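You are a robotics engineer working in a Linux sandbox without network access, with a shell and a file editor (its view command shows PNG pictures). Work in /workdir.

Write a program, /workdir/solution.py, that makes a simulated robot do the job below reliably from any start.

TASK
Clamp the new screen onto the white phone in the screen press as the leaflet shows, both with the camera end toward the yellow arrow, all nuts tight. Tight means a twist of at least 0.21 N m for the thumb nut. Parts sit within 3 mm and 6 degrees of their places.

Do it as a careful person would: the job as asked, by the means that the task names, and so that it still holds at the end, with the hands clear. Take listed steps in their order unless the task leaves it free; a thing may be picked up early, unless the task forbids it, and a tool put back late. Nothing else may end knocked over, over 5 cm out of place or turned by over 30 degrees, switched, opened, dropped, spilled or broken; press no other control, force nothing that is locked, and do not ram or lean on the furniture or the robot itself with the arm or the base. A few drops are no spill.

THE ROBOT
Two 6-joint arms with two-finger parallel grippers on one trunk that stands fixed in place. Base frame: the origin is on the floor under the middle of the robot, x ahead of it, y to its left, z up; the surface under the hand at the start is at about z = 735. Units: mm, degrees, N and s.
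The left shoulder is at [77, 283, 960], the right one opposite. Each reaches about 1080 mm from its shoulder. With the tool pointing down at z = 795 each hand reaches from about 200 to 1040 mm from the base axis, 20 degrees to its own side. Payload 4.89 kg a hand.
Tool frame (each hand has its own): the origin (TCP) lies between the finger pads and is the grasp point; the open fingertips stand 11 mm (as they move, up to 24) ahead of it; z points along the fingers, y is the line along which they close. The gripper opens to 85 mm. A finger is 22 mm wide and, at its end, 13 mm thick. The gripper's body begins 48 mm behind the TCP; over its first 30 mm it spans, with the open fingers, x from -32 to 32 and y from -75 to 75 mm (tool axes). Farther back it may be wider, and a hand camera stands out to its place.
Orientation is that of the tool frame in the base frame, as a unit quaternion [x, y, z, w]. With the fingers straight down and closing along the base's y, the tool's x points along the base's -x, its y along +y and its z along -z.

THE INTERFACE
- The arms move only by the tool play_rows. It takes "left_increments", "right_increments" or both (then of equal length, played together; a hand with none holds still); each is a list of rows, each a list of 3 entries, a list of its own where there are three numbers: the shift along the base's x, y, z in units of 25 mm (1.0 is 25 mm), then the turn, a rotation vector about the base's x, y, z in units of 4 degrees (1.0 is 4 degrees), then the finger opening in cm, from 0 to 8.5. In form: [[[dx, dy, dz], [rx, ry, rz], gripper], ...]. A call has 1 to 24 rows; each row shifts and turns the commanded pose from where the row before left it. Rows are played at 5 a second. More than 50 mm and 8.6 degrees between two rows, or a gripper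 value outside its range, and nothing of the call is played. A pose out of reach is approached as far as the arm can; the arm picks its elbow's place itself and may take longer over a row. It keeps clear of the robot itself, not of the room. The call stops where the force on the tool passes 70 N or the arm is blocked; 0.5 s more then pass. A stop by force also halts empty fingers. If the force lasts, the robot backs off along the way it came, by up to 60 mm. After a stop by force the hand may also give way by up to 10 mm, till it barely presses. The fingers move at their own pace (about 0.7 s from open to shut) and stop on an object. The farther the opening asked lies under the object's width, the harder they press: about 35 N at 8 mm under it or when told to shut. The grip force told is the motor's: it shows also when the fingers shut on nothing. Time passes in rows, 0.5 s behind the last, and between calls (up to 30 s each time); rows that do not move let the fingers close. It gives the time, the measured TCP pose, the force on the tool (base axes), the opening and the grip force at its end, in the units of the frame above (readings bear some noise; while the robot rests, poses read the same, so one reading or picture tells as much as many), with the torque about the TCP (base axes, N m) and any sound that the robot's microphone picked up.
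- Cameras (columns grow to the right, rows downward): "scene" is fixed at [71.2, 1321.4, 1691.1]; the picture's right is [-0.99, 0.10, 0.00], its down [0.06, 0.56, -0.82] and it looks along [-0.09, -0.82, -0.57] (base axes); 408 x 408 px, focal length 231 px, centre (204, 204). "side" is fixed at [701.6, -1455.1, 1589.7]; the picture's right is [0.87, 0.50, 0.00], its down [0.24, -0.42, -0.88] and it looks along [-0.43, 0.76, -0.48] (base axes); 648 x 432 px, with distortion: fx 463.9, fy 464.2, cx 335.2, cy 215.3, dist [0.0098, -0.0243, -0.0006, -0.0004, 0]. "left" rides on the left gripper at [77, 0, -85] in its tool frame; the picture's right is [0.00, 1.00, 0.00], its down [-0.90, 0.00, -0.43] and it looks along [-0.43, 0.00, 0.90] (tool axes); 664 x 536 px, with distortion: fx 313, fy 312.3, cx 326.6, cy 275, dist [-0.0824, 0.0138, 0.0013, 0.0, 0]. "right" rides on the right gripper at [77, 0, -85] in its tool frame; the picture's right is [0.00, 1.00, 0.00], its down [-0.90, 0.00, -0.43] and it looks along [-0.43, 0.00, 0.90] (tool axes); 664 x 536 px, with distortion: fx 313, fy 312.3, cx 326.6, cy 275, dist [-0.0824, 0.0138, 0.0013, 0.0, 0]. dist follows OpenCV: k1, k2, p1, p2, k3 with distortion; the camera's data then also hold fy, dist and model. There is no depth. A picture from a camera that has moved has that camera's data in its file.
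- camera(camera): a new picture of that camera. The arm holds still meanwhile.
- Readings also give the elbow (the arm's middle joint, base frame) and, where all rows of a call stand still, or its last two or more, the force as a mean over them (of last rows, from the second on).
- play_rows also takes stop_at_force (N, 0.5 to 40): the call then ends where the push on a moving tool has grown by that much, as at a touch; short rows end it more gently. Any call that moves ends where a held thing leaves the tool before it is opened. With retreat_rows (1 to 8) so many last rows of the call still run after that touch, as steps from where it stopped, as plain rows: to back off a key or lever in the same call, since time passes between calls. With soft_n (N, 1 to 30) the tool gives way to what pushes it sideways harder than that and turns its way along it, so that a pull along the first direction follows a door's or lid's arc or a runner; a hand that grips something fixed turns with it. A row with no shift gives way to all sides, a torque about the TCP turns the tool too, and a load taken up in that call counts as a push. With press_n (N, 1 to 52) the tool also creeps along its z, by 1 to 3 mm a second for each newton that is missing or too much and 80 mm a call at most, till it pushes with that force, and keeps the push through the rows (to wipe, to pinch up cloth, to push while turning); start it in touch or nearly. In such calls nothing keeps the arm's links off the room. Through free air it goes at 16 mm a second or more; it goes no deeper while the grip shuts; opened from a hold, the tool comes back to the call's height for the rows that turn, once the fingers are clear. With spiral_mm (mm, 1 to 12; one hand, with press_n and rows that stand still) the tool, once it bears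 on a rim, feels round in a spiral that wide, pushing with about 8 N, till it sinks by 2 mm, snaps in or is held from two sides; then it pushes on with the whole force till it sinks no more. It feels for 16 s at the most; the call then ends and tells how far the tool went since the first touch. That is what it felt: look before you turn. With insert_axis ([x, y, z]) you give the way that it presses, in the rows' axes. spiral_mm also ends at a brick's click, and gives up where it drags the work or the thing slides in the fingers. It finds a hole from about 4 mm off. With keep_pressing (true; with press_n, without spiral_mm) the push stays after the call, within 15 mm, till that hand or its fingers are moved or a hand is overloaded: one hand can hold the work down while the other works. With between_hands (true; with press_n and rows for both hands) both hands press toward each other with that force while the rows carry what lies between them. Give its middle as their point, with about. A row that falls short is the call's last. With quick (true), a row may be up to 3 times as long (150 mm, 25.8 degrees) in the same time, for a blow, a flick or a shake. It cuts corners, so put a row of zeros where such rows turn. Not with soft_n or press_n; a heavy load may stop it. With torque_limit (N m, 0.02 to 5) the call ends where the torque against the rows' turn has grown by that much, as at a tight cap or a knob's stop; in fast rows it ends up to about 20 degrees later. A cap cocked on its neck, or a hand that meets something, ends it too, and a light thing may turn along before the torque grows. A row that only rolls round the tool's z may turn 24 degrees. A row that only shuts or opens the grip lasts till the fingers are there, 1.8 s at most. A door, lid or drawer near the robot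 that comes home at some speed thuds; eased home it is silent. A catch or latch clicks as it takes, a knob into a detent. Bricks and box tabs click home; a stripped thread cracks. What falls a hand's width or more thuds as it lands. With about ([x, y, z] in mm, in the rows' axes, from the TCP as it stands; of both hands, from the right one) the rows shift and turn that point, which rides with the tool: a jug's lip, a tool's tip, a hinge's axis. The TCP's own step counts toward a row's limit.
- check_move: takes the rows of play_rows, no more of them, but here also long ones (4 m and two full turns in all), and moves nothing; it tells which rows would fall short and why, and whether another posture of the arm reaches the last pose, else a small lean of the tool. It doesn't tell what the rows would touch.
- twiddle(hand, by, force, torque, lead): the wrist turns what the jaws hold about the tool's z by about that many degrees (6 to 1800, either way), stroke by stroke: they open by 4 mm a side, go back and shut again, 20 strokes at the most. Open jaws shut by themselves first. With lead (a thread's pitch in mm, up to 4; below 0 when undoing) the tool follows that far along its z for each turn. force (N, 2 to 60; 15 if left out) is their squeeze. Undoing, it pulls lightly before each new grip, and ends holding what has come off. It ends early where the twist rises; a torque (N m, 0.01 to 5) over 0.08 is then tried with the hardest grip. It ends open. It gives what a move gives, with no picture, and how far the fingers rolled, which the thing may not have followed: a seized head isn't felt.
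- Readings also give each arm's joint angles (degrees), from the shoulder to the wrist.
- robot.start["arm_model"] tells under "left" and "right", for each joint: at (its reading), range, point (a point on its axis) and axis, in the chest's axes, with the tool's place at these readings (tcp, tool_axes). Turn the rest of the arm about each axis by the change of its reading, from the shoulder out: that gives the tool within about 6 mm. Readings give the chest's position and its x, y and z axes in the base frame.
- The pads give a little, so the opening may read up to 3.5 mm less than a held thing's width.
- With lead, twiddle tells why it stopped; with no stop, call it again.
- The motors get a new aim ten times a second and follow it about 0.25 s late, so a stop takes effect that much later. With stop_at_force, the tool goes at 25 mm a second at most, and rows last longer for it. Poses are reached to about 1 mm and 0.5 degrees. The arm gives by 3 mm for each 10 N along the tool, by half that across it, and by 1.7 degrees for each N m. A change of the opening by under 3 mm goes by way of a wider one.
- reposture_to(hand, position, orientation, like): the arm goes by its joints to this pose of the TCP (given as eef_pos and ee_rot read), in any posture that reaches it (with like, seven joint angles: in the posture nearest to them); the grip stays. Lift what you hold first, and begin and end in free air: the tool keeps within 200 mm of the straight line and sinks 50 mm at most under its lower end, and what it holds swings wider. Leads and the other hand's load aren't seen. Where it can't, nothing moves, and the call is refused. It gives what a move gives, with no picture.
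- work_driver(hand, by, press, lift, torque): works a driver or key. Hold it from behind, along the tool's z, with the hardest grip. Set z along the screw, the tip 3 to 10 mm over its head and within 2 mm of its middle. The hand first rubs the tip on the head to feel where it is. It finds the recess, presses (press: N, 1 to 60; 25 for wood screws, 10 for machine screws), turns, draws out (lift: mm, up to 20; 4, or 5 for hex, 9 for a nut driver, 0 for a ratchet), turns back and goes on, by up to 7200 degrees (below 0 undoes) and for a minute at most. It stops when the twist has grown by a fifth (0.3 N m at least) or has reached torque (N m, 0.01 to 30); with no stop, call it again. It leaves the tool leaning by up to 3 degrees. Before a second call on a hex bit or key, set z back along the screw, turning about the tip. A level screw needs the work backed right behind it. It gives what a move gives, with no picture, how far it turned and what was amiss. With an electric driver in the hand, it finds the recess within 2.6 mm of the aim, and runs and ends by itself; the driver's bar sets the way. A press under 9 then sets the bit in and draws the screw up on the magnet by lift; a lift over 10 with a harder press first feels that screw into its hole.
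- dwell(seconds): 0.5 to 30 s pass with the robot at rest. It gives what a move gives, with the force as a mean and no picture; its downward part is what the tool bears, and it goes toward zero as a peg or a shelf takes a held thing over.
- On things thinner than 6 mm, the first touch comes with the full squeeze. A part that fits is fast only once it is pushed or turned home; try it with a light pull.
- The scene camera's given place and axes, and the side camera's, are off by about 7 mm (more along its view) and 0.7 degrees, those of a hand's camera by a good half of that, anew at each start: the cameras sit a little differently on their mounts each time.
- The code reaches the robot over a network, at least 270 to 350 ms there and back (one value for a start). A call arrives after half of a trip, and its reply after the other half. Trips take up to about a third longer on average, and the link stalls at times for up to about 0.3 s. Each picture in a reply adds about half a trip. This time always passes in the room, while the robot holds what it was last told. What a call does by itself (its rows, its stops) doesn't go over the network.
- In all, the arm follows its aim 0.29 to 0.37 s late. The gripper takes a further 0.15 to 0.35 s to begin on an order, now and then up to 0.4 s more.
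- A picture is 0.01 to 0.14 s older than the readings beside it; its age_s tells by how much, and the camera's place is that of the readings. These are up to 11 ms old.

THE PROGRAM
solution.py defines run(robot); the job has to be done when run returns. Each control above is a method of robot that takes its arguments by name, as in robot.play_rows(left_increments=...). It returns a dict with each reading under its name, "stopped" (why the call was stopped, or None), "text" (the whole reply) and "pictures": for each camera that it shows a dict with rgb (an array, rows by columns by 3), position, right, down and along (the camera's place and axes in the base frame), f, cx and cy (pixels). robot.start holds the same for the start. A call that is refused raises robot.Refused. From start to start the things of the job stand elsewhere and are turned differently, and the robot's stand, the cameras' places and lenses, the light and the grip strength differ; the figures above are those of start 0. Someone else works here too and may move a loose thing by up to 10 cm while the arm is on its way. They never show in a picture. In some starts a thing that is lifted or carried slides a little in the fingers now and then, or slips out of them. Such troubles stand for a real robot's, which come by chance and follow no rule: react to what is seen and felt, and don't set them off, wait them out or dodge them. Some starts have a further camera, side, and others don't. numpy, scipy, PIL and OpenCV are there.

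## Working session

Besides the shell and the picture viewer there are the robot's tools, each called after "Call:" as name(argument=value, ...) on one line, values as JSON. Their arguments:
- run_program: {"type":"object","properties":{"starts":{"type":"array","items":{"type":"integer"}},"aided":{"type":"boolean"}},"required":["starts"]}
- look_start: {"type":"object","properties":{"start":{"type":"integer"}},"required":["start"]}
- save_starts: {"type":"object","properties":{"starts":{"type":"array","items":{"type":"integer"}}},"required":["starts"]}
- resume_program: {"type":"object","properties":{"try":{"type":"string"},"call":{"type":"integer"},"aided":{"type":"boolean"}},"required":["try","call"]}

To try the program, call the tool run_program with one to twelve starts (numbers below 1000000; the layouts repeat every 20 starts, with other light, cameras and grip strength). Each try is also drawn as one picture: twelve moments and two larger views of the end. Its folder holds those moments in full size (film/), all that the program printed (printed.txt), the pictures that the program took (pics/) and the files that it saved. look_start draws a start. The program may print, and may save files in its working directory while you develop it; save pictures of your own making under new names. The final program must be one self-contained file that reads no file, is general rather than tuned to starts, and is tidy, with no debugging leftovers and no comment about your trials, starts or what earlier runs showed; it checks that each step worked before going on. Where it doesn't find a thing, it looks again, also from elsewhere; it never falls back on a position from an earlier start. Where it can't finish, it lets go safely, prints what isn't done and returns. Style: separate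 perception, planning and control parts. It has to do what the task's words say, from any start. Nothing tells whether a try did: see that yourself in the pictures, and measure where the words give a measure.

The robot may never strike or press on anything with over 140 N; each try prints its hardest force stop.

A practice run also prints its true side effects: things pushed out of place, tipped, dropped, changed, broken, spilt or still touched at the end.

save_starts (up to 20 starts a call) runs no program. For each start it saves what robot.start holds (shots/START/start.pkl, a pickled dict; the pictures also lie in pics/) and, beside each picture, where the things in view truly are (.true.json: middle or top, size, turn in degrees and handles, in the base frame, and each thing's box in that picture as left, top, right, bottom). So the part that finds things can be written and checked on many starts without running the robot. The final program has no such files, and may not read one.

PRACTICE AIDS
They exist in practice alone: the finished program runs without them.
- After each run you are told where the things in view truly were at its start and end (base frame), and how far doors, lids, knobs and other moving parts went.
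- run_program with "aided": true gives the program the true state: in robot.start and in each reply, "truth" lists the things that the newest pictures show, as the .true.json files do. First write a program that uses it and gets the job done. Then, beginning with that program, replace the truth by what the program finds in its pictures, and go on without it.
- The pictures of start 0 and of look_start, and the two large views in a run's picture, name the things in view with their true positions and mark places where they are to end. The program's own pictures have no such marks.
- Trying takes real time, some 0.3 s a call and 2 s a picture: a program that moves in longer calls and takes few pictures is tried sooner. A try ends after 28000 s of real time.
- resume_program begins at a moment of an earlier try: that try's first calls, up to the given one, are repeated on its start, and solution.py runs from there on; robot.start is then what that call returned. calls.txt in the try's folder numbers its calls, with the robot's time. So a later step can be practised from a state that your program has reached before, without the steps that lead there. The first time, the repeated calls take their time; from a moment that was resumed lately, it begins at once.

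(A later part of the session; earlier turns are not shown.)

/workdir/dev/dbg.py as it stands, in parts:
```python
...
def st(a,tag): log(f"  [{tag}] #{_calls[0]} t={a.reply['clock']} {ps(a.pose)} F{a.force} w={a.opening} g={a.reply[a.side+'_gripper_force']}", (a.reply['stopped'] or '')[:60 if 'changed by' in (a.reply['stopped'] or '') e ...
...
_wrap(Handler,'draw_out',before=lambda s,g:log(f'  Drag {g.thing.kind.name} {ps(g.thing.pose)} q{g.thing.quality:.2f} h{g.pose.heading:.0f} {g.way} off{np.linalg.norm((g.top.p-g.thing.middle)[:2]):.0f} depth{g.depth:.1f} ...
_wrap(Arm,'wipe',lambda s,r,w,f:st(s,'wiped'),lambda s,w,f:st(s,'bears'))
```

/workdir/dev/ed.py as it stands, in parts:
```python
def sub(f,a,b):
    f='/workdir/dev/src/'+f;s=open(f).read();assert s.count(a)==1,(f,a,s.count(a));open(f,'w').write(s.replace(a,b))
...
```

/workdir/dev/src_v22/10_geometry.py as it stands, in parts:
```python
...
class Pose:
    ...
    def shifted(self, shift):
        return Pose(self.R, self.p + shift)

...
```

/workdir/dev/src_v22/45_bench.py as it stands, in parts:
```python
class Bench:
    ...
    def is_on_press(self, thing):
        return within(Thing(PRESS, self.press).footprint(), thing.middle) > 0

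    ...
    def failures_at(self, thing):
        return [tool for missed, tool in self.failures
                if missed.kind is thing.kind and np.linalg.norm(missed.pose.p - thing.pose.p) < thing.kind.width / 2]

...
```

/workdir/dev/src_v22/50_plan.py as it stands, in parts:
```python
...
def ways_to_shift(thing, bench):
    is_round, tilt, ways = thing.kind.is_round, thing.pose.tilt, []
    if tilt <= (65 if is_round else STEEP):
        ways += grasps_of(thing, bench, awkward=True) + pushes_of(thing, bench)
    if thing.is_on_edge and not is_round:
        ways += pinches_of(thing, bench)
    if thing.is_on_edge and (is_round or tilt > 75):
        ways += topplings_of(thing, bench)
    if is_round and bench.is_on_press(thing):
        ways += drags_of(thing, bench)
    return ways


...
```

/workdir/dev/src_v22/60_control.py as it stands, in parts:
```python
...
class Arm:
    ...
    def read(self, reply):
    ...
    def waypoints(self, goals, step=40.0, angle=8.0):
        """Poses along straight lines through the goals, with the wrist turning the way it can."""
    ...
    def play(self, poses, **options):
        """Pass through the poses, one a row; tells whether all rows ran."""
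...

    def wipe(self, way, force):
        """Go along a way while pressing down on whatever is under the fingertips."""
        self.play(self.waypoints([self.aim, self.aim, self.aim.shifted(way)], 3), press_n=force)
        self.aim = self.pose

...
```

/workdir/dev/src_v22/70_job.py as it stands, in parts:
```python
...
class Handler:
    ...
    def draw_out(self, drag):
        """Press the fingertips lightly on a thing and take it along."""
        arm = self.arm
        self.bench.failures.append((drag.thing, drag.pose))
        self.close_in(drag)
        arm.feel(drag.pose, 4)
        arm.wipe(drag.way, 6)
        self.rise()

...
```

```bash
cd /workdir/dev; python - <<'EOF'
from ed import *
sub('60_control.py','''    def wipe(self, way, force):
        """Go along a way while pressing down on whatever is under the fingertips."""
        self.play(self.waypoints([self.aim, self.aim, self.aim.shifted(way)], 3), press_n=force)
''','''    def wipe(self, way):
        """Go along a way while pressing lightly on what is under the fingertips; whatever resists ends it."""
        self.play(self.waypoints([self.aim, self.aim, self.aim.shifted(way)], 3), press_n=6, stop_at_force=22)
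''')
sub('70_job.py','arm.wipe(drag.way, 6)','arm.wipe(drag.way)')
sub('50_plan.py','    if is_round and bench.is_on_press(thing):\n','    if is_round and bench.is_on_press(thing) and len(bench.failures_at(thing)) < 5:\n')
s=open('dbg.py').read().replace("lambda s,r,w,f:st(s,'wiped'),lambda s,w,f:st(s,'bears')","lambda s,r,w:st(s,'wiped'),lambda s,w:st(s,'bears')");open('dbg.py','w').write(s)
EOF
cat src/10_geometry.py src/20_things.py src/30_view.py
```

```text
import functools
import itertools
import re

import cv2
import numpy as np
from scipy.spatial.transform import Rotation

# =============================================================================
# Geometry (millimetres and degrees throughout)
# =============================================================================

UP = np.array([0.0, 0.0, 1.0])
POINTING_DOWN = np.diag([-1.0, 1.0, -1.0])
HALF_TURN = (0, 0, 0, 0, 0, 180)


def turn(rotation_vector):
    return Rotation.from_rotvec(rotation_vector, degrees=True).as_matrix()


def turn_vector(matrix):
    return Rotation.from_matrix(matrix).as_rotvec(degrees=True)


def wrap(angle, period=360.0):
    return (angle + period / 2) % period - period / 2


def downward(yaw, pitch=0.0):
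    """Tool axes with the fingers down and the camera looking toward the heading `yaw`."""
    return turn([0, 0, yaw]) @ turn([0, pitch, 0]) @ POINTING_DOWN


class Pose:
    """A rigid placement: axes R and origin p."""

    def __init__(self, R=None, p=(0, 0, 0)):
        self.R = np.eye(3) if R is None else np.array(R, float)
        self.p = np.array(p, float)

    @classmethod
    def level(cls, x, y, z, yaw=0.0):
        return cls(turn([0, 0, yaw]), (x, y, z))

    def __matmul__(self, other):
        return Pose(self.R @ other.R, self.apply(other.p))

    def apply(self, points):
        return np.asarray(points, float) @ self.R.T + self.p

    def inverse(self):
        return Pose(self.R.T, -self.R.T @ self.p)

    def shifted(self, shift):
        return Pose(self.R, self.p + shift)

    def at_height(self, z):
        return Pose(self.R, (self.p[0], self.p[1], z))

    def raised(self, height):
        return self.shifted(height * UP)

    def advanced(self, distance):
        """Shifted along its own z."""
        return self.shifted(distance * self.R[:, 2])

    def levelled(self):
        return Pose.level(*self.p, self.yaw)

    def nudged(self, step):
        """Shifted along and turned about its own axes."""
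        return self @ Pose(turn(step[3:]), step[:3])

    def gap_to(self, other):
        """Distance and angle to another pose."""
        return np.linalg.norm(other.p - self.p), np.linalg.norm(turn_vector(self.R.T @ other.R))

    @property
    def yaw(self):
        return np.degrees(np.arctan2(self.R[1, 0], self.R[0, 0]))

    @property
    def heading(self):
        """Of a tool that points down: where its camera looks."""
        return wrap(self.yaw + 180)

    @property
    def tilt(self):
        return np.degrees(np.arccos(min(1.0, abs(self.R[2, 2]))))


def rounded_box(length, width, radius, centre=(0.0, 0.0)):
    """Anticlockwise outline of a rectangle with round corners."""
    corners = []
    for k, (sx, sy) in enumerate([(1, 1), (-1, 1), (-1, -1), (1, -1)]):
        angles = np.radians(90 * k + np.linspace(0, 90, 5 if radius else 1))
        middle = [sx * (length / 2 - radius), sy * (width / 2 - radius)]
        corners.append(middle + radius * np.c_[np.cos(angles), np.sin(angles)])
    return np.vstack(corners) + centre


def circle(radius, centre=(0.0, 0.0), sides=24):
    angles = (np.arange(sides) + 0.5) * 2 * np.pi / sides
    return radius / np.cos(np.pi / sides) * np.c_[np.cos(angles), np.sin(angles)] + centre


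def lifted(outline, z):
    return np.c_[outline, np.full(len(outline), float(z))]


def lookup(cells, layer):
    """A raster's values at (column, row) places; beyond the raster those of its border."""
    columns = np.clip(np.rint(cells[..., 0]).astype(int), 0, layer.shape[1] - 1)
    return layer[np.clip(np.rint(cells[..., 1]).astype(int), 0, layer.shape[0] - 1), columns]


# =============================================================================
# What the things and the gripper look like
#
# A thing's frame has its origin in the middle of its top face, z up and x along
# its length: toward the camera end of phone and screen, toward the press's arrow.
# =============================================================================

ALWAYS, WALL_HIDDEN, WALL_SEEN = 0, -1, 1
BRIGHTER, EITHER, DARKER = 1, 0, -1
HOLE = "hole"


def edge_points(outline, z=0.0, inside=EITHER, when=ALWAYS, spacing=3.0, closed=True):
    """Rows of (point, outward normal, brightness inside, when it shows) along an outline."""
    outline = np.asarray(outline, float)
    ends = np.roll(outline, -1, axis=0) if closed else outline[1:]
    rows = []
    for a, b in zip(outline, ends):
        length = np.linalg.norm(b - a)
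        along = (b - a) / length
        count = max(1, int(length / spacing))
        for share in (np.arange(count) + 0.5) / count:
            rows.append([*(a + share * (b - a)), z, along[1], -along[0], 0.0, inside, when])
    return np.array(rows)


def patch(x0, x1, y0, y1):
    return rounded_box(x1 - x0, y1 - y0, 0, ((x0 + x1) / 2, (y0 + y1) / 2))


def within(outline, points):
    """How deep each point lies inside a convex anticlockwise outline; below 0 is outside."""
    sides = np.roll(outline, -1, axis=0) - outline
    inward = sides[:, ::-1] * [-1, 1] / np.linalg.norm(sides, axis=1, keepdims=True)
    return ((points[..., None, :2] - outline) * inward).sum(-1).min(-1)


def spread_over(half_size, step):
    return np.array(list(itertools.product(*[np.arange(-half, half, step) for half in half_size])))


def colour_patches(paint):
    """Sample points, colour and weight for each painted area; a weight below 0 marks
    where the rim's colour must not show: in the holes and in a ring around the thing."""
    outline, rim = paint[0]
    rim = "bright brass" if rim == "brass" else rim     # the wall of a nut's bore is dull brass
    half = outline.max(0) + 8
    points = spread_over(half, np.sqrt(half.prod()) / 24)
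    depths = [within(area, points) for area, _ in paint]
    areas = [np.all([depths[k] > 1.5] + [depth < -1.5 for depth in depths[k + 1:]], axis=0) for k in range(len(paint))]
    holes = [area for area, (_, colour) in zip(areas, paint) if colour == HOLE]
    patches = [(area, colour, 1.0) for area, (_, colour) in zip(areas, paint) if colour not in (None, HOLE)]
    patches += [(np.any(holes, axis=0), rim, -1.0)] if holes else []
    patches += [((depths[0] < -3.5) & (depths[0] > -7), rim, -0.4 if holes else -1.0)]
    shuffle = np.random.default_rng(0).permutation
    return [(shuffle(points[area])[:60], colour, weight) for area, colour, weight in patches]


class Shape:
    """An upright prism under its top face."""

    def __init__(self, outline, height):
        self.outline, self.height = outline, height
        self.length, self.width = np.ptp(outline, axis=0)

    def body(self, pose, margin=0.0):
        """Corner points of its volume, those of the top face first."""
        outline = self.outline * (1 + 2 * margin / np.array([self.length, self.width]))
        return pose.apply(np.vstack([lifted(outline, 0), lifted(outline, -self.height)]))


class Kind(Shape):
    """Shape and looks of one kind of thing. `paint` lists (outline, colour) of its face, each over the ones
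    before. `back` is the kind that it looks like from the other side, unless either side may be up. `steps` are
    the prisms that it is made of, from the face on."""

    def __init__(self, name, height, paint, edges, symmetry, count=1, back=None, steps=None):
        super().__init__(paint[0][0], height)
        self.name, self.count = name, count
        self.paint, self.back, self.steps = paint, back, steps or [self]
        self.patches = colour_patches(paint)
        self.edges = np.vstack(edges)
        self.symmetry = symmetry        # the turn after which it looks the same
        self.is_round = symmetry < 90

    def skin(self):
        """Places, normals and colours of points spread evenly over the surface, in random order."""
        def colour_at(place, paint):
            return next((colour for area, colour in paint[::-1] if within(area, place) > 0), rim)

        def is_buried(point):
            return any(0 < top - point[2] < step.height and within(step.outline, point) > 0 for step, top in steps)

        random, rim, spots = np.random.default_rng(0), self.paint[0][1], []
        steps = list(zip(self.steps, np.cumsum([0] + [-step.height for step in self.steps])))
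        spacing = np.sqrt(self.length * self.width + (self.length + self.width) * self.height) / 20
        for step, top in steps:
            places = spread_over(step.outline.max(0), spacing)
            places += random.uniform(0, spacing, places.shape)
            for place in places[within(step.outline, places) > 0]:
                spots.append(((*place, top), UP, colour_at(place, self.paint)))
                spots.append(((*place, top - step.height), -UP, colour_at(place, (self.back or self).paint)))
            for row in edge_points(step.outline, spacing=spacing ** 2 / step.height):
                spots.append(((*row[:2], top - random.uniform(0, step.height)), row[3:6], rim))
        spots = [(place, normal, colour) for place, normal, colour in spots if not is_buried(place + 0.1 * normal)]
        random.shuffle(spots)
        return [np.array(column) for column in zip(*spots)]


STUD, STUDS = Shape(circle(4, sides=8), 61.0), [(36, 46), (-36, -46), (36, -46), (-36, 46)]
GUIDE, GUIDES = Shape(rounded_box(14, 15, 0), 23.0), [(x, y) for x in (59.6, -59.6) for y in (26.1, -26.1)]
RIB, RIBS = Shape(rounded_box(4, 34, 0), 7.0), [(x, y) for x in (69.5, 136.5) for y in (-180, -90, 0, 90, 180)]
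THREAD_PITCH, THREAD_ENTRY = 1.25, 5.75      # a nut meets the thread that far above its seat
SCREEN_MARKS = np.array([(52, 14.3), (52, 14.3), (52, -4), (52, 0), (52, 4)])

_slab = rounded_box(124, 58, 8)
_board, _battery = patch(38.7, 55.2, -23, 23), patch(-38, 29.4, -5, 20.3)
_glass = patch(-44.7, 44.7, -24.8, 24.8)
_bar = rounded_box(113.4, 19.8, 4)
_bar_holes = [circle(4.5, (x, 0), 32) for x in (46, -46)]
_nut, _ring, _bore = circle(13.15, sides=10) @ turn([0, 0, 18])[:2, :2].T, circle(9.5), circle(4.5, sides=20)
_collar, _base, _mat = circle(9), rounded_box(169.4, 129.4, 8), rounded_box(379, 499, 0)
_arrow = np.array([[68.85, -11.35], [83.3, 0], [68.85, 11.35]])
_guides = [np.array([[66.6, 19], [66.6, 33.6], [52.5, 33.6]])[::sx * sy] * (sx, sy)
           for sx in (1, -1) for sy in (1, -1)]

BED = Kind("red bed", 5, [(_slab, "red")], [edge_points(_slab)], 180)
PHONE = Kind("phone", 6, [(_slab, "pale"), (_board, "green"), (_battery, "grey")],
             [edge_points(_slab, 0, BRIGHTER), edge_points(_battery, 0, DARKER),
              edge_points(_board, 0, DARKER)], 360,
             back=Kind("phone's back", 6, [(_slab, "pale")], [edge_points(_slab)], 180))
SCREEN = Kind("screen", 2, [(_slab, "pale"), (_glass, "dark")],
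              [edge_points(_slab), edge_points(_glass, 0, DARKER)], 360,
              back=Kind("screen's back", 2, [(_slab, "pale")], [edge_points(_slab)], 180))
PAD = Kind("yellow pad", 5, [(_slab, "yellow")], [edge_points(_slab)], 180)
PLATE = Kind("pressure plate", 10, [(_slab, "pale"), (_glass, "pale"), (_battery, "pale")],
             [edge_points(_slab, 0, BRIGHTER)], 180)
BAR = Kind("cross bar", 8, [(_bar, "orange")] + [(hole, HOLE) for hole in _bar_holes],
           [edge_points(_bar)] + [edge_points(hole) for hole in _bar_holes], 180, 2)
BUFFER = Kind("buffer", 12, [(_ring, "rubber"), (_bore, HOLE)],
              [edge_points(_ring, 0, EITHER, WALL_HIDDEN), edge_points(_ring, 0, BRIGHTER, WALL_SEEN),
               edge_points(_ring, -12, EITHER, WALL_SEEN), edge_points(_bore, 0, DARKER)], 15, 4)
NUT = Kind("thumb nut", 14, [(_nut, "brass"), (_bore, HOLE)],
           [edge_points(_nut, spacing=2), edge_points(_bore, 0, DARKER)], 36, 4,
           back=Kind("thumb nut's back", 14, [(_nut, "brass"), (_bore, HOLE)],
                     [edge_points(_nut, -5, spacing=2), edge_points(_collar, -5, DARKER, WALL_SEEN),
                      edge_points(_collar, 0, BRIGHTER, WALL_SEEN), edge_points(_bore, 0, DARKER)], 36),
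           steps=[Shape(_nut, 9), Shape(_collar, 5)])
PRESS = Kind("press", 14, [(_base, "grey"), (rounded_box(136, 72, 8), None), (_arrow, "yellow")],
             [edge_points(_base, 0, EITHER, WALL_HIDDEN, 4), edge_points(_arrow, 0, BRIGHTER)]
             + [edge_points(guide, GUIDE.height, BRIGHTER, closed=False) for guide in _guides]
             + [edge_points(circle(3.07, stud, 14), STUD.height, BRIGHTER, WALL_HIDDEN) for stud in STUDS], 360)
MAT = Kind("mat", 2, [(_mat, None)],
           [edge_points(_mat, spacing=12)]
           + [edge_points(RIB.outline + rib, RIB.height, BRIGHTER) for rib in RIBS], 360)
LAYERS = [BED, PHONE, SCREEN, PAD, PLATE]
PARTS = LAYERS + [BAR, BUFFER, NUT]
STEEP = 45.0        # tilted farther, a part stands on edge rather than lies


class Thing:
    """One thing of a kind at a pose; `quality` tells how well the pictures bear that out."""

    def __init__(self, kind, pose, quality=1.0):
        self.kind, self.pose, self.quality = kind, pose, quality

    def body(self, margin=0.0):
        return self.kind.body(self.pose, margin)

    def turned_over(self):
        """The thing in the same space, with its face where its back was."""
        return Thing(self.kind, self.pose.nudged([0, 0, -self.kind.height, 180, 0, 0]), self.quality)

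    @property
    def middle(self):
        return self.pose.advanced(-self.kind.height / 2).p

    @property
    def is_face_down(self):
        return self.pose.R[2, 2] < 0

    @property
    def is_on_edge(self):
        """Whether it stands rather than lies; a nut can also rest aslant on its collar and its rim."""
        return self.pose.tilt > (35.0 if self.kind.is_round else STEEP)

    @property
    def is_overturned(self):
        return self.is_face_down or self.is_on_edge

    @property
    def upper_side(self):
        return (self.turned_over() if self.is_face_down else self).pose

    def footprint(self, margin=0.0):
        return self.kind.body(self.upper_side, margin)[:len(self.kind.outline), :2]

    def top_at(self, points):
        """The height of its upper side's plane over the given places."""
        side = self.upper_side
        return side.p[2] - (points[..., :2] - side.p[:2]) @ side.R[:2, 2] / max(side.R[2, 2], 0.01)

    def overlap(self, other, margin=0.0):
        """Area and middle of the part of the table that both of them stand over."""
        area, corners = cv2.intersectConvexConvex(self.footprint(margin).astype(np.float32),
                                                  other.footprint().astype(np.float32))
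        return area, corners.reshape(-1, 2).mean(0) if area > 0 else None


def clearest(things):
    return max(things, key=lambda thing: thing.quality, default=None)


def standing_on(pose, shape, places):
    """Things of one shape that stand at places given in a frame: ribs on the mat, studs and guides on the press."""
    return [Thing(shape, pose.nudged([x, y, shape.height, 0, 0, 0])) for x, y in places]


def uprights(press):
    return standing_on(press, STUD, STUDS) + standing_on(press, GUIDE, GUIDES)


FULL_OPENING = 85.0
CAMERA_PLACE = np.array([77.0, 0.0, -85.0])     # in the tool frame
CLEAR_SIGHT = np.array([-0.25, 0.0, 0.968])     # toward the middle of what the fingers leave of the picture


def tip_reach(opening):
    """How far the fingertips stand ahead of the TCP; they swing on an arc."""
    return 24.5 - 0.96 * (57 - np.sqrt(57 ** 2 - (opening / 2 - 5.1) ** 2))


def hand_sections(opening):
    """The hand as convex blocks in the tool frame, each a list of (half x, y from, y to, z)."""
    y, tip = opening / 2, tip_reach(opening)
    finger = [[(11, y, y + 7, tip), (11, y, y + 7, tip - 39)],
              [(8, y + 6, y + 13, tip - 3), (13, y + 5, y + 18, tip - 39)],
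              [(13, y + 2, y + 18, tip - 39), (10, y + 2, y + 38, tip - 53), (20, 4, 30, -60)],
              [(13, y + 22, max(y + 41, 70), tip - 54), (15, 35, 78, -75)]]
    blocks = [[(x, side * a, side * b, z) for x, a, b, z in block] for block in finger for side in (1, -1)]
    return blocks + [[(13, -38, 38, -48), (32, -40, 40, -62), (38, -45, 45, -80)]]


def hand_blocks(opening):
    """Corner points of each block of the hand."""
    return [np.array([(sx * x, y, z) for x, a, b, z in block for sx in (1, -1) for y in (a, b)], float)
            for block in hand_sections(opening)]


def hand_points(opening):
    """Points that fill the hand and its camera, to test them against the surroundings."""
    def span(a, b, step):
        return np.linspace(a, b, int(abs(b - a) / step) + 2)

    points = list(itertools.product(span(55, 105, 12), span(-25, 25, 12), [-75]))
    for block in hand_sections(opening):
        for lower, upper in zip(np.array(block), np.array(block[1:])):
            for share in np.linspace(0, 1, 4):
                x, a, b, z = lower + share * (upper - lower)
                step = 7 if z < 10 else 3
                points += itertools.product(span(-x, x, step), span(a, b, step), [z])
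    return np.array(points)


@functools.lru_cache(maxsize=None)
def swept_by_hand(width, opening):
    """The points of the hand both open and closed on a width, with the fingertips at z = 0."""
    return np.vstack([hand_points(w) - tip_reach(w) * UP for w in (opening, width + 2)])


# =============================================================================
# Perception: cameras and model fitting
# =============================================================================

class Mount:
    """How a hand camera really sits: a lever from the TCP and a twist, in its reported axes."""

    SPREAD = np.array([4.0, 4.0, 7.0, 0.4, 0.4, 0.4])

    def __init__(self, picture, tool):
        axes = reported_axes(picture)
        self.nominal = np.r_[axes.T @ (np.array(picture["position"]) - tool.p), 0, 0, 0]
        self.values = self.nominal.copy()
        self.calibrated = False


def reported_axes(picture):
    u, _, vt = np.linalg.svd(np.array([picture["right"], picture["down"], picture["along"]]).T)
    return u @ vt


class View:
    """One picture with the geometry that belongs to it; a fixed camera has no tool."""

    def __init__(self, picture, tool=None, opening=None, mount=None):
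        self.image = np.asarray(picture["rgb"])[..., :3].astype(np.float32)
        self.focal = np.array([picture["f"], picture.get("fy", picture["f"])])
        self.centre = np.array([picture["cx"], picture["cy"]])
        self.distortion = np.array(picture.get("dist", np.zeros(5)), float)
        self.axes, self.tool = reported_axes(picture), tool or Pose()
        self.mount = mount or Mount(picture, self.tool)
        self.colours = {}
        self.free = np.zeros(self.image.shape[:2], bool)
        self.free[3:-3, 3:-3] = True
        if tool:
            self.free = self.without([tool.apply(block) for block in hand_blocks(opening)], 5)

    def camera(self, values=None):
        values = self.mount.values if values is None else values
        return Pose(self.axes @ turn(values[3:]), self.tool.p + self.axes @ values[:3])

    def project(self, points, camera=None):
        """Pixels of base-frame points; points out of sight land far outside the picture."""
        local = (camera or self.camera()).inverse().apply(points)
        depth = np.maximum(local[..., 2], 1.0)
        x, y = local[..., 0] / depth, local[..., 1] / depth
        k1, k2, p1, p2, k3 = self.distortion
        r2 = np.minimum(x * x + y * y, 3.0)
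        gain = 1 + r2 * (k1 + r2 * (k2 + r2 * k3))
        u = x * gain + 2 * p1 * x * y + p2 * (r2 + 2 * x * x)
        v = y * gain + 2 * p2 * x * y + p1 * (r2 + 2 * y * y)
        return np.clip(np.stack([u, v], -1) * self.focal + self.centre, -4000, 4000)

    def covered_by(self, bodies, margin=0):
        """The mask of the pixels that the given convex bodies cover."""
        covered = np.zeros(self.free.shape, np.uint8)
        for body in bodies:
            between = (body[:, None] + body[None]).reshape(-1, 3) / 2
            cv2.fillConvexPoly(covered, cv2.convexHull(self.project(between).round().astype(np.int32)), 1)
        return cv2.dilate(covered, np.ones((2 * margin + 1,) * 2, np.uint8)) > 0

    def without(self, bodies, margin=2):
        """The mask of usable pixels, less those that the given convex bodies cover."""
        return self.free & ~self.covered_by(bodies, margin) if len(bodies) else self.free

    def sample(self, pixels, method=cv2.INTER_LINEAR):
        pixels = pixels.astype(np.float32)
        return cv2.remap(self.image, pixels[..., 0], pixels[..., 1], method)

    def shows(self, pixels, mask=None):
        return lookup(pixels, self.free if mask is None else mask)

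    def nearest_edges(self, pixels, normals, inside, reach):
        """Offset along each normal to the best colour edge, and that edge's strength."""
        steps = np.arange(-reach - 1, reach + 1.01, 0.5)
        line = pixels[:, None] + steps[None, :, None] * normals[:, None]
        across = 0.7 * (normals[:, ::-1] * [1, -1])[:, None]
        profile = sum(self.sample(line + k * across, method=cv2.INTER_CUBIC) for k in (-1, 0, 1)) / 3
        change = profile[:, 2:] - profile[:, :-2]
        strength = np.linalg.norm(change, axis=2) * (change.sum(2) * inside[:, None] <= 0)
        before, here, after = strength[:, :-2], strength[:, 1:-1], strength[:, 2:]
        steps = steps[2:-2]
        merit = np.where((here >= before) & (here > after), here * np.exp(-(steps / reach) ** 2), 0)
        best = (np.arange(len(pixels)), merit.argmax(1))
        bend = np.minimum(before[best] - 2 * here[best] + after[best], -1e-6)
        offset = steps[best[1]] + np.clip(0.25 * (before[best] - after[best]) / bend, -0.25, 0.25)
        return offset, np.where(merit[best] > 0, here[best], 0)


class Match:
    """The edge points of a thing paired with the edges that one view shows."""

    MIN_STRENGTH = 9.0

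    def __init__(self, kind, pose, view, mask, reach):
        camera = view.camera()
        points, outward = pose.apply(kind.edges[:, :3]), kind.edges[:, 3:6] @ pose.R.T
        pixels = view.project(points, camera)
        along = view.project(points + 0.1 * np.cross(pose.R[:, 2], outward), camera) - pixels
        normals = along[:, ::-1] * [-1, 1] / (np.linalg.norm(along, axis=1, keepdims=True) + 1e-9)
        facing = ((camera.p - points) * outward).sum(1)
        expected = view.shows(pixels, mask) & (facing * kind.edges[:, 7] >= 0)
        offset, strength = view.nearest_edges(pixels, normals, kind.edges[:, 6], reach)
        found = expected & (strength > self.MIN_STRENGTH)
        self.view, self.expected, self.found = view, expected, found
        self.points, self.normals = kind.edges[found, :3], normals[found]
        self.targets = (pixels + offset[:, None] * normals)[found]

    def errors(self, pose, mount_values=None):
        pixels = self.view.project(pose.apply(self.points), self.view.camera(mount_values))
        return ((pixels - self.targets) * self.normals).sum(1)

    def agreeing(self, pose):
        """For each edge point, whether the view shows an edge just there."""
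        close = self.found.copy()
        close[self.found] = np.abs(self.errors(pose)) < 0.9
        return close


WIDE, NARROW = (7, 5, 3, 2, 1.5, 1.5), (3, 2, 1.5, 1.5)
LOOSE = (20, 20, 8, 10, 10, 20)
LEVEL = (20, 20, 0.01, 0.01, 0.01, 20)
UPRIGHT = (20, 20, 10, 0.01, 0.01, 20)
NEARLY_LEVEL = (20, 20, 0.2, 1, 1, 20)
STEADY = (1.5, 1.5, 0.1, 0.1, 0.1, 1.5)
SEATED = (1, 1, 0.5, 0.3, 0.3, 2)
ON_THREAD = (0.3, 0.3, 5, 1, 1, 20)


def fit_pose(kind, guess, views, spread=LOOSE, reaches=WIDE, hidden_by=(), mount=None):
    """Refine a pose on the edges in the views; `spread` is how far each of its six
    coordinates may be off. With `mount`, that camera is calibrated along with it.
    The quality of the resulting thing is the share of its edges that the views show."""
    masks = [view.without(hidden_by) for view in views]
    weight = 1 / np.r_[spread, Mount.SPREAD if mount else []]
    state = np.r_[np.zeros(6), mount.values - mount.nominal if mount else []]

    def errors(matches, x):
        pose = guess.nudged(x[:6])
        return np.concatenate([m.errors(pose, mount.nominal + x[6:] if mount else None) for m in matches])

    for reach in reaches:
        matches = [Match(kind, guess.nudged(state[:6]), view, mask, reach) for view, mask in zip(views, masks)]
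        error = errors(matches, state)
        slope = np.array([errors(matches, state + 0.01 * unit) - error for unit in np.eye(len(state))]).T / 0.01
        step = np.zeros(len(state))
        for scale in (1.0, 0.6, 0.4, 0.3, 0.25):
            trust = 1 / (1 + ((error + slope @ step) / (scale * reach)) ** 2)
            step = -np.linalg.solve((slope.T * trust) @ slope + np.diag(weight ** 2),
                                    (slope.T * trust) @ error + weight ** 2 * state)
        state = state + step
        if mount:
            mount.values = mount.nominal + state[6:]
    pose = guess.nudged(state[:6])
    agreeing, expected = np.sum([(m.agreeing(pose).sum(), m.expected.sum()) for m in matches], axis=0)
    return Thing(kind, pose, agreeing / max(expected, 12))
```

```bash
cd /workdir/dev; cat src/40_find.py
```

```text
# =============================================================================
# Perception: finding the mat and the things on it
# =============================================================================

class Grid:
    """A level grid of points, to lay pictures out as seen from above."""

    def __init__(self, frame, size, step):
        self.frame, self.step = frame, step
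        self.half = np.ceil(np.array(size) / 2 / step).astype(int)
        xs, ys = np.meshgrid(*[np.arange(-n, n + 1) * step for n in self.half])
        self.points = frame.apply(np.stack([xs, ys, np.zeros_like(xs)], -1))
        self.shape = xs.shape

    def cells(self, points):
        """Column and row of base-frame points."""
        return (points[..., :2] - self.frame.p[:2]) @ self.frame.R[:2, :2] / self.step + self.half

    def cover(self, outline):
        mask = np.zeros(self.shape, np.uint8)
        cv2.fillConvexPoly(mask, cv2.convexHull((self.cells(outline) * 16).round().astype(np.int32)), 1, shift=4)
        return mask > 0

    def disc(self, radius):
        return cv2.getStructuringElement(cv2.MORPH_ELLIPSE, (2 * int(round(radius / self.step)) + 1,) * 2)

    def without_specks(self, mask, radius):
        return cv2.morphologyEx(mask.astype(np.uint8), cv2.MORPH_OPEN, self.disc(radius)) > 0


MIN_QUALITY = 0.6       # under this, a sighting is not believed
FAIR_QUALITY = 0.75     # believed, but searched for anew at each look
MAT_COLOUR = np.array([84.0, 140.0, 194.0])
CLIPPED = 245.0
WARM_COLOURS = ("orange", "yellow", "brass", "bright brass")
ANY_HUE = (-60, 300)
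COLOURS = {  # ranges of hue, saturation and value, once the light is evened out on the mat
    "blue": [(180, 232, 0.3, 1, 0.12, 9)],
    "wood": [(12, 45, 0.25, 0.8, 0.25, 9)],
    "red": [(-14, 12, 0.35, 1, 0.45, 9)],
    "orange": [(10, 34, 0.4, 1, 0.6, 9), (25, 50, 0.2, 0.44, 0.82, 9)],       # plain, and with a gleam on it
    "yellow": [(37, 85, 0.2, 1, 0.5, 9)],
    "green": [(90, 170, 0.15, 1, 0.3, 9)],
    "bright brass": [(35, 100, 0.2, 1, 0.5, 9), (*ANY_HUE, 0, 0.25, 0.62, 9)],
    "pale": [(*ANY_HUE, 0, 0.27, 0.6, 9)],
    "grey": [(*ANY_HUE, 0, 0.3, 0.2, 0.62)],
    "rubber": [(*ANY_HUE, 0, 0.35, 0.2, 0.45)],
    "dark": [(*ANY_HUE, 0, 0.4, 0, 0.8)]}
COLOURS["brass"] = COLOURS["bright brass"] + [(36, 70, 0.5, 1, 0.25, 9)]        # it may mirror something dark


def hue_saturation_value(image):
    smooth = cv2.GaussianBlur(image.astype(np.float32), (0, 0), 0.6)
    hue, saturation, value = cv2.split(cv2.cvtColor(smooth / 255, cv2.COLOR_RGB2HSV))
    return np.dstack([(hue + 60) % 360 - 60, saturation, value])


def in_range(channels, limits):
    return cv2.inRange(channels, limits[::2], limits[1::2]) > 0


def mat_pixels(view):
    return in_range(hue_saturation_value(view.image), (198, 228, 0.47, 1, 0.15, 9)) & view.free


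def evened_out(view):
    """The picture as it would be in the light in which the mat has its usual colour."""
    mat = view.image[mat_pixels(view)]
    if len(mat) < 2000:
        return view.image
    unclipped = mat[mat.max(1) < CLIPPED]
    tint = np.median(unclipped if len(unclipped) > 200 else mat, axis=0)
    return view.image * MAT_COLOUR / (tint / tint[1] * np.median(mat[:, 1]))


def colour_mask(view, colour):
    """The pixels of a view that have the named colour. Overexposed, all warm colours look alike."""
    if not view.colours:
        image = evened_out(view)
        channels = hue_saturation_value(image)
        glare = (view.image[..., 0] > CLIPPED) & (view.image[..., 1] > 170) & (image[..., 2] < 0.9 * image[..., 1])
        for name, ranges in COLOURS.items():
            matches = [in_range(channels, limits) for limits in ranges]
            view.colours[name] = np.any(matches + [glare] * (name in WARM_COLOURS), axis=0)
    return view.colours[colour]


def find_mat(views, level):
    """The rough pose of the blue mat, or None."""
    grid = Grid(Pose(p=(600, 0, level)), (1200, 2000), 4.0)
    blue = np.any([lookup(view.project(grid.points), mat_pixels(view)) for view in views], axis=0)
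    blue = cv2.morphologyEx(grid.without_specks(blue, 4).astype(np.uint8), cv2.MORPH_CLOSE, grid.disc(30))
    _, labels, stats, _ = cv2.connectedComponentsWithStats(blue)
    areas = stats[1:, cv2.CC_STAT_AREA] * grid.step ** 2
    if not len(areas) or areas.max() < 150 ** 2:
        return None
    centre, size, yaw = cv2.minAreaRect(grid.points[labels == areas.argmax() + 1][:, :2].astype(np.float32))
    return Pose.level(*centre, level, wrap(yaw + 90 * (size[0] > size[1]), 180))


def fit_mat(guess, press, views, hidden_by):
    """The mat's exact pose, turned so that its ribs are on the half where the press does not stand."""
    if guess.inverse().apply(press.p)[0] > 0:
        guess = guess.nudged(HALF_TURN)
    return fit_pose(MAT, guess, views, LEVEL, (5, 4) + NARROW, hidden_by).pose


class TopView:
    """What several views show on one level plane, as the share of each colour in each cell."""

    def __init__(self, views, frame, size):
        self.views, self.grid, self.maps = views, Grid(frame, size, 2.0), {}
        self.pixels = [view.project(self.grid.points) for view in views]
        self.weights = []
        for view, pixels in zip(views, self.pixels):
            ray = view.camera().p - self.grid.points
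            steep = ray[..., 2] / np.linalg.norm(ray, axis=-1)
            self.weights.append(view.shows(pixels) * steep ** 6)
        self.total = np.sum(self.weights, axis=0)

    def share(self, colour):
        if colour not in self.maps:
            votes = sum(weight * lookup(pixels, colour_mask(view, colour))
                        for view, pixels, weight in zip(self.views, self.pixels, self.weights))
            share = np.where(self.total > 0, votes / (self.total + 1e-9), 0.3).astype(np.float32)
            self.maps[colour] = cv2.GaussianBlur(share, (0, 0), 0.7)
        return self.maps[colour]

    def proposals(self, kind):
        """Poses at which the colours look like this kind of thing, best first."""
        grid, stride, border = self.grid, 1 if kind.width < 40 else 2, int(kind.length / 2)
        painted = np.max([self.share(colour) for _, colour, weight in kind.patches if weight > 0], axis=0)
        reach = max(1, int(kind.width / grid.step / 1.5)) | 1
        seeds = np.argwhere(cv2.blur(painted, (reach, reach))[::stride, ::stride] > 0.45)[:, ::-1] * stride
        strides = np.array([1, grid.shape[1] + 2 * border])
        places = (seeds + border) @ strides
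        yaws = [0] if kind.is_round else np.arange(0, kind.symmetry, 5)
        scores = np.ones((len(yaws), len(seeds)), np.float32)
        for points, colour, weight in kind.patches[::-1]:
            layer = np.pad(self.share(colour), border, constant_values=0.3).ravel()
            for row, yaw in zip(scores, yaws):
                alive = row > 0.45
                offsets = np.rint(points[:32] @ turn([0, 0, yaw])[:2, :2].T / grid.step).astype(int) @ strides
                share = layer[offsets[:, None] + places[alive]].mean(0).clip(0, 1)
                row[alive] *= (share if weight > 0 else 1 + weight * share) ** (1.5 / len(kind.patches))
        off_mat = -within(MAT.outline, (seeds - grid.half) * grid.step)
        scores = (scores > 0.45) * (scores + 0.1 * (off_mat < 25))
        while scores.any():
            best, seed = np.unravel_index(scores.argmax(), scores.shape)
            place = grid.points[seeds[seed, 1], seeds[seed, 0]]
            yield Pose.level(*place, grid.frame.yaw + yaws[best])
            apart = (seeds - seeds[seed]) * grid.step @ turn([0, 0, yaws[best]])[:2, :2]
            scores[:, (abs(apart) < (0.7 * kind.length, 0.7 * kind.width)).all(1)] = 0


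def colour_share(colour, points, views, masks):
    """The share of the points that the views show in a colour; None if too few of them are in sight."""
    hits = []
    for view, mask in zip(views, masks):
        pixels = view.project(points)
        hits.extend(lookup(pixels[view.shows(pixels, mask)], colour_mask(view, colour)))
    return np.mean(hits) if len(hits) > 0.2 * len(points) else None


def colour_score(kind, pose, views, hidden_by=()):
    """The share of sample points with the right colour, in the patch where it is lowest."""
    if kind is PRESS:
        hidden_by = [*hidden_by, *(part.body(1) for part in uprights(pose))]
    masks, shares = [view.without(hidden_by) for view in views], []
    for points, colour, weight in kind.patches:
        share = colour_share(colour, pose.apply(lifted(points, 0)), views, masks)
        if share is not None:
            shares.append(share if weight > 0 else 1 + 0.7 * weight * share)
    return min(shares, default=0.0)


def share_in_sight(thing, view, mask=None):
    return view.shows(view.project(thing.pose.apply(thing.kind.edges[:, :3])), mask).mean()


def screen_faces_forward(pose, views):
    """Whether the screen's lens and slot are at the pose's +x end rather than at the other."""
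    def darkness(end):
        contrast = []
        for view in views:
            marks, frame = (view.project(end.apply(lifted(SCREEN_MARKS + (dx, 0), 0))) for dx in (0, 5.5))
            if view.shows(marks).all() and view.shows(frame).all():
                dark, light = (view.sample(pixels[None])[0].mean() for pixels in (marks, frame))
                contrast.append(1 - dark / max(light, 1))
        return np.mean(contrast) if contrast else 0.15

    return darkness(pose) >= darkness(pose.nudged(HALF_TURN))


def confirm(kind, guess, views, spread, reaches=WIDE, hidden_by=()):
    """The thing fitted from a guess, with a quality from its edges and its colours."""
    views = [view for view in views if share_in_sight(Thing(kind, guess), view) > 0.25]
    if not views:
        return Thing(kind, guess, 0.0)
    fit = fit_pose(kind, guess, views, spread, reaches, hidden_by)
    pose = fit.pose
    if kind is SCREEN and not screen_faces_forward(pose, views):
        pose = pose.nudged(HALF_TURN)
    return Thing(kind, pose, fit.quality * min(1.0, colour_score(kind, pose, views, hidden_by) / 0.7))


def confirm_loose(kind, guess, views, hidden_by):
    """As `confirm`, for a part that may lie aslant on something, or a nut with its collar up."""
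    stereo = sum(share_in_sight(Thing(kind, guess), view) > 0.5 for view in views) > 1
    spread = LOOSE if stereo or kind in LAYERS else NEARLY_LEVEL
    best = confirm(kind, guess, views, spread, WIDE, hidden_by)
    if kind in LAYERS and 0.15 < best.quality < 0.88:
        level = best.pose.levelled()
        for roll, pitch in (12, 0), (-12, 0), (0, 9), (0, -9):
            other = confirm(kind, level.nudged([0, 0, 2, roll, pitch, 0]), views, spread, WIDE, hidden_by)
            if other.quality > best.quality + 0.03:
                best = other
    if kind is NUT and 0.3 < best.quality < 0.85:
        back = confirm(NUT.back, best.pose.levelled().at_height(guess.p[2]), views, spread, WIDE, hidden_by)
        if back.quality > max(best.quality + 0.08, FAIR_QUALITY):
            return Thing(NUT, back.turned_over().pose, FAIR_QUALITY)
    return best


def follow(thing, views, hidden_by):
    """A known thing as new views show it; it keeps its height and slant unless it has moved."""
    steady = confirm(thing.kind, thing.pose, views, STEADY, NARROW, hidden_by)
    if steady.quality > 0.85:
        return steady
    moved = confirm_loose(thing.kind, thing.pose, views, hidden_by)
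    if moved.is_face_down or moved.quality > max(steady.quality + 0.05, MIN_QUALITY):
        return moved
    if steady.quality < MIN_QUALITY and colour_score(thing.kind, thing.pose, views, hidden_by) > 0.45:
        return Thing(thing.kind, thing.pose, MIN_QUALITY)
    return steady


class Silhouette:
    """Finds a part that may lie in any way, as the pose in which it best covers what is strange in the views.
    `backdrops` has two masks for each view: the pixels that look as they would without it, and those that do not.
    `ground` gives the height of the solid ground under any points."""

    # how many poses go on, how far they are varied, and at how many points they are judged
    STAGES = [(400, 9, 64), (150, 6, 96), (60, 4, 128), (20, 2.5, 256), (8, 1.5, 512), (3, 0.8, 1024)]

    def __init__(self, kind, views, backdrops, ground):
        self.kind, self.views, self.ground = kind, views, ground
        self.random = np.random.default_rng(0)
        points, self.normals, colours = kind.skin
        self.points = points + kind.height / 2 * UP
        colours = np.where(np.isin(colours, (HOLE, "rubber")), "dark", colours)
        names, self.colours = np.unique(colours, return_inverse=True)
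        self.evidence = [np.array([self.weigh(colour_mask(view, name), *backdrop) for name in names])
                         for view, backdrop in zip(views, backdrops)]

    @staticmethod
    def weigh(has_colour, usual, strange):
        """From -1 to 1, how far each pixel speaks for a spot of one colour being seen there."""
        votes = strange * (0.5 + 0.5 * has_colour) - (usual & ~has_colour)
        return cv2.GaussianBlur(votes.astype(np.float32), (0, 0), 1.0)

    def scores(self, axes, middles, count):
        """For many poses at once: the evidence within the outline, and the size of the outline in the views."""
        points = self.points[:count] @ axes.transpose(0, 2, 1) + middles[:, None]
        sunk = np.clip(self.ground(points) - points[..., 2], 0, 10)
        score, size = -0.01 * sunk.max(1) - 0.1 * sunk.mean(1), 0.0
        for view, evidence in zip(self.views, self.evidence):
            rays = view.camera().p - middles
            rays = np.einsum("nij,ni->nj", axes, rays / np.linalg.norm(rays, axis=1, keepdims=True))
            facing, pixels = np.maximum(0, rays @ self.normals[:count].T), view.project(points)
            columns, rows = np.moveaxis(np.clip(np.rint(pixels), 0, np.array(view.free.shape[::-1]) - 1), -1, 0)
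            score += (facing * evidence[self.colours[:count], rows.astype(int), columns.astype(int)]).mean(1)
            size += (facing * view.shows(pixels)).mean(1)
        return score, size

    def starts(self, mat):
        """Random poses near the places over the mat that look strange from all sides, the best first."""
        corner = np.array([MAT.length / 2 + 30, MAT.width / 2 + 30, 45])
        places = mat.raised(45).apply(self.random.uniform(-corner, corner, (200000, 3)))
        votes = sum(lookup(view.project(places), evidence.max(0)) for view, evidence in zip(self.views, self.evidence))
        middles = self.random.choice(places[np.argsort(-votes)[:int(4 * self.kind.length)]], 12000)
        middles += self.random.normal(0, np.array([0.12, 0.12, 0.05]) * self.kind.length, middles.shape)
        axes = Rotation.from_quat(self.random.normal(size=(len(middles), 4))).as_matrix()
        order = np.argsort(-self.scores(axes, middles, 64)[0])
        return axes[order], middles[order]

    def improve(self, axes, middles, spread, count):
        """For each pose the best of some random changes of it, sorted from the best on."""
        tries, turning = 120000 // (len(axes) * count) + 2, 120 / np.sqrt(self.kind.length * self.kind.width)
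        steps = self.random.normal(0, spread, (tries * len(axes), 6))
        steps[:len(axes)] = 0
        axes = turn(turning * steps[:, :3]) @ np.tile(axes, (tries, 1, 1))
        middles = 0.6 * steps[:, 3:] + np.tile(middles, (tries, 1))
        scores = self.scores(axes, middles, count)[0].reshape(tries, -1)
        chosen = np.ravel_multi_index((scores.argmax(0), np.arange(scores.shape[1])), scores.shape)
        chosen = chosen[np.argsort(-scores.max(0))]
        return axes[chosen], middles[chosen]

    def search(self, mat):
        """The best fitting thing and its score; its quality is the share of its outline that is borne out."""
        axes, middles = self.starts(mat)
        for keep, spread, count in self.STAGES:
            for _ in range(2):
                axes, middles = self.improve(axes[:keep], middles[:keep], spread, count)
        (score,), (size,) = self.scores(axes[:1], middles[:1], len(self.points))
        pose = Pose(axes[0], middles[0]).advanced(self.kind.height / 2)
        return Thing(self.kind, pose, score / max(size, 0.3)), score


def share_shown_over(thing, other, views):
    """How much of a thing's outline shows where it crosses another thing; None if out of sight."""
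    crossing = within(other.footprint(), thing.pose.apply(thing.kind.edges[:, :3])) > 1.5
    matches = [Match(thing.kind, thing.pose, view, view.free, 1.5) for view in views]
    expected = sum(match.expected[crossing].sum() for match in matches)
    return sum(match.agreeing(thing.pose)[crossing].sum() for match in matches) / expected if expected > 3 else None


def coincide(one, other):
    """Whether two sightings can only be one and the same thing."""
    if one.kind is not other.kind and not (one.kind in LAYERS and other.kind in LAYERS):
        return False
    shared = one.overlap(other)[0] / (one.kind.length * one.kind.width)
    return shared > (0.4 if one.kind is other.kind else 0.8)
```

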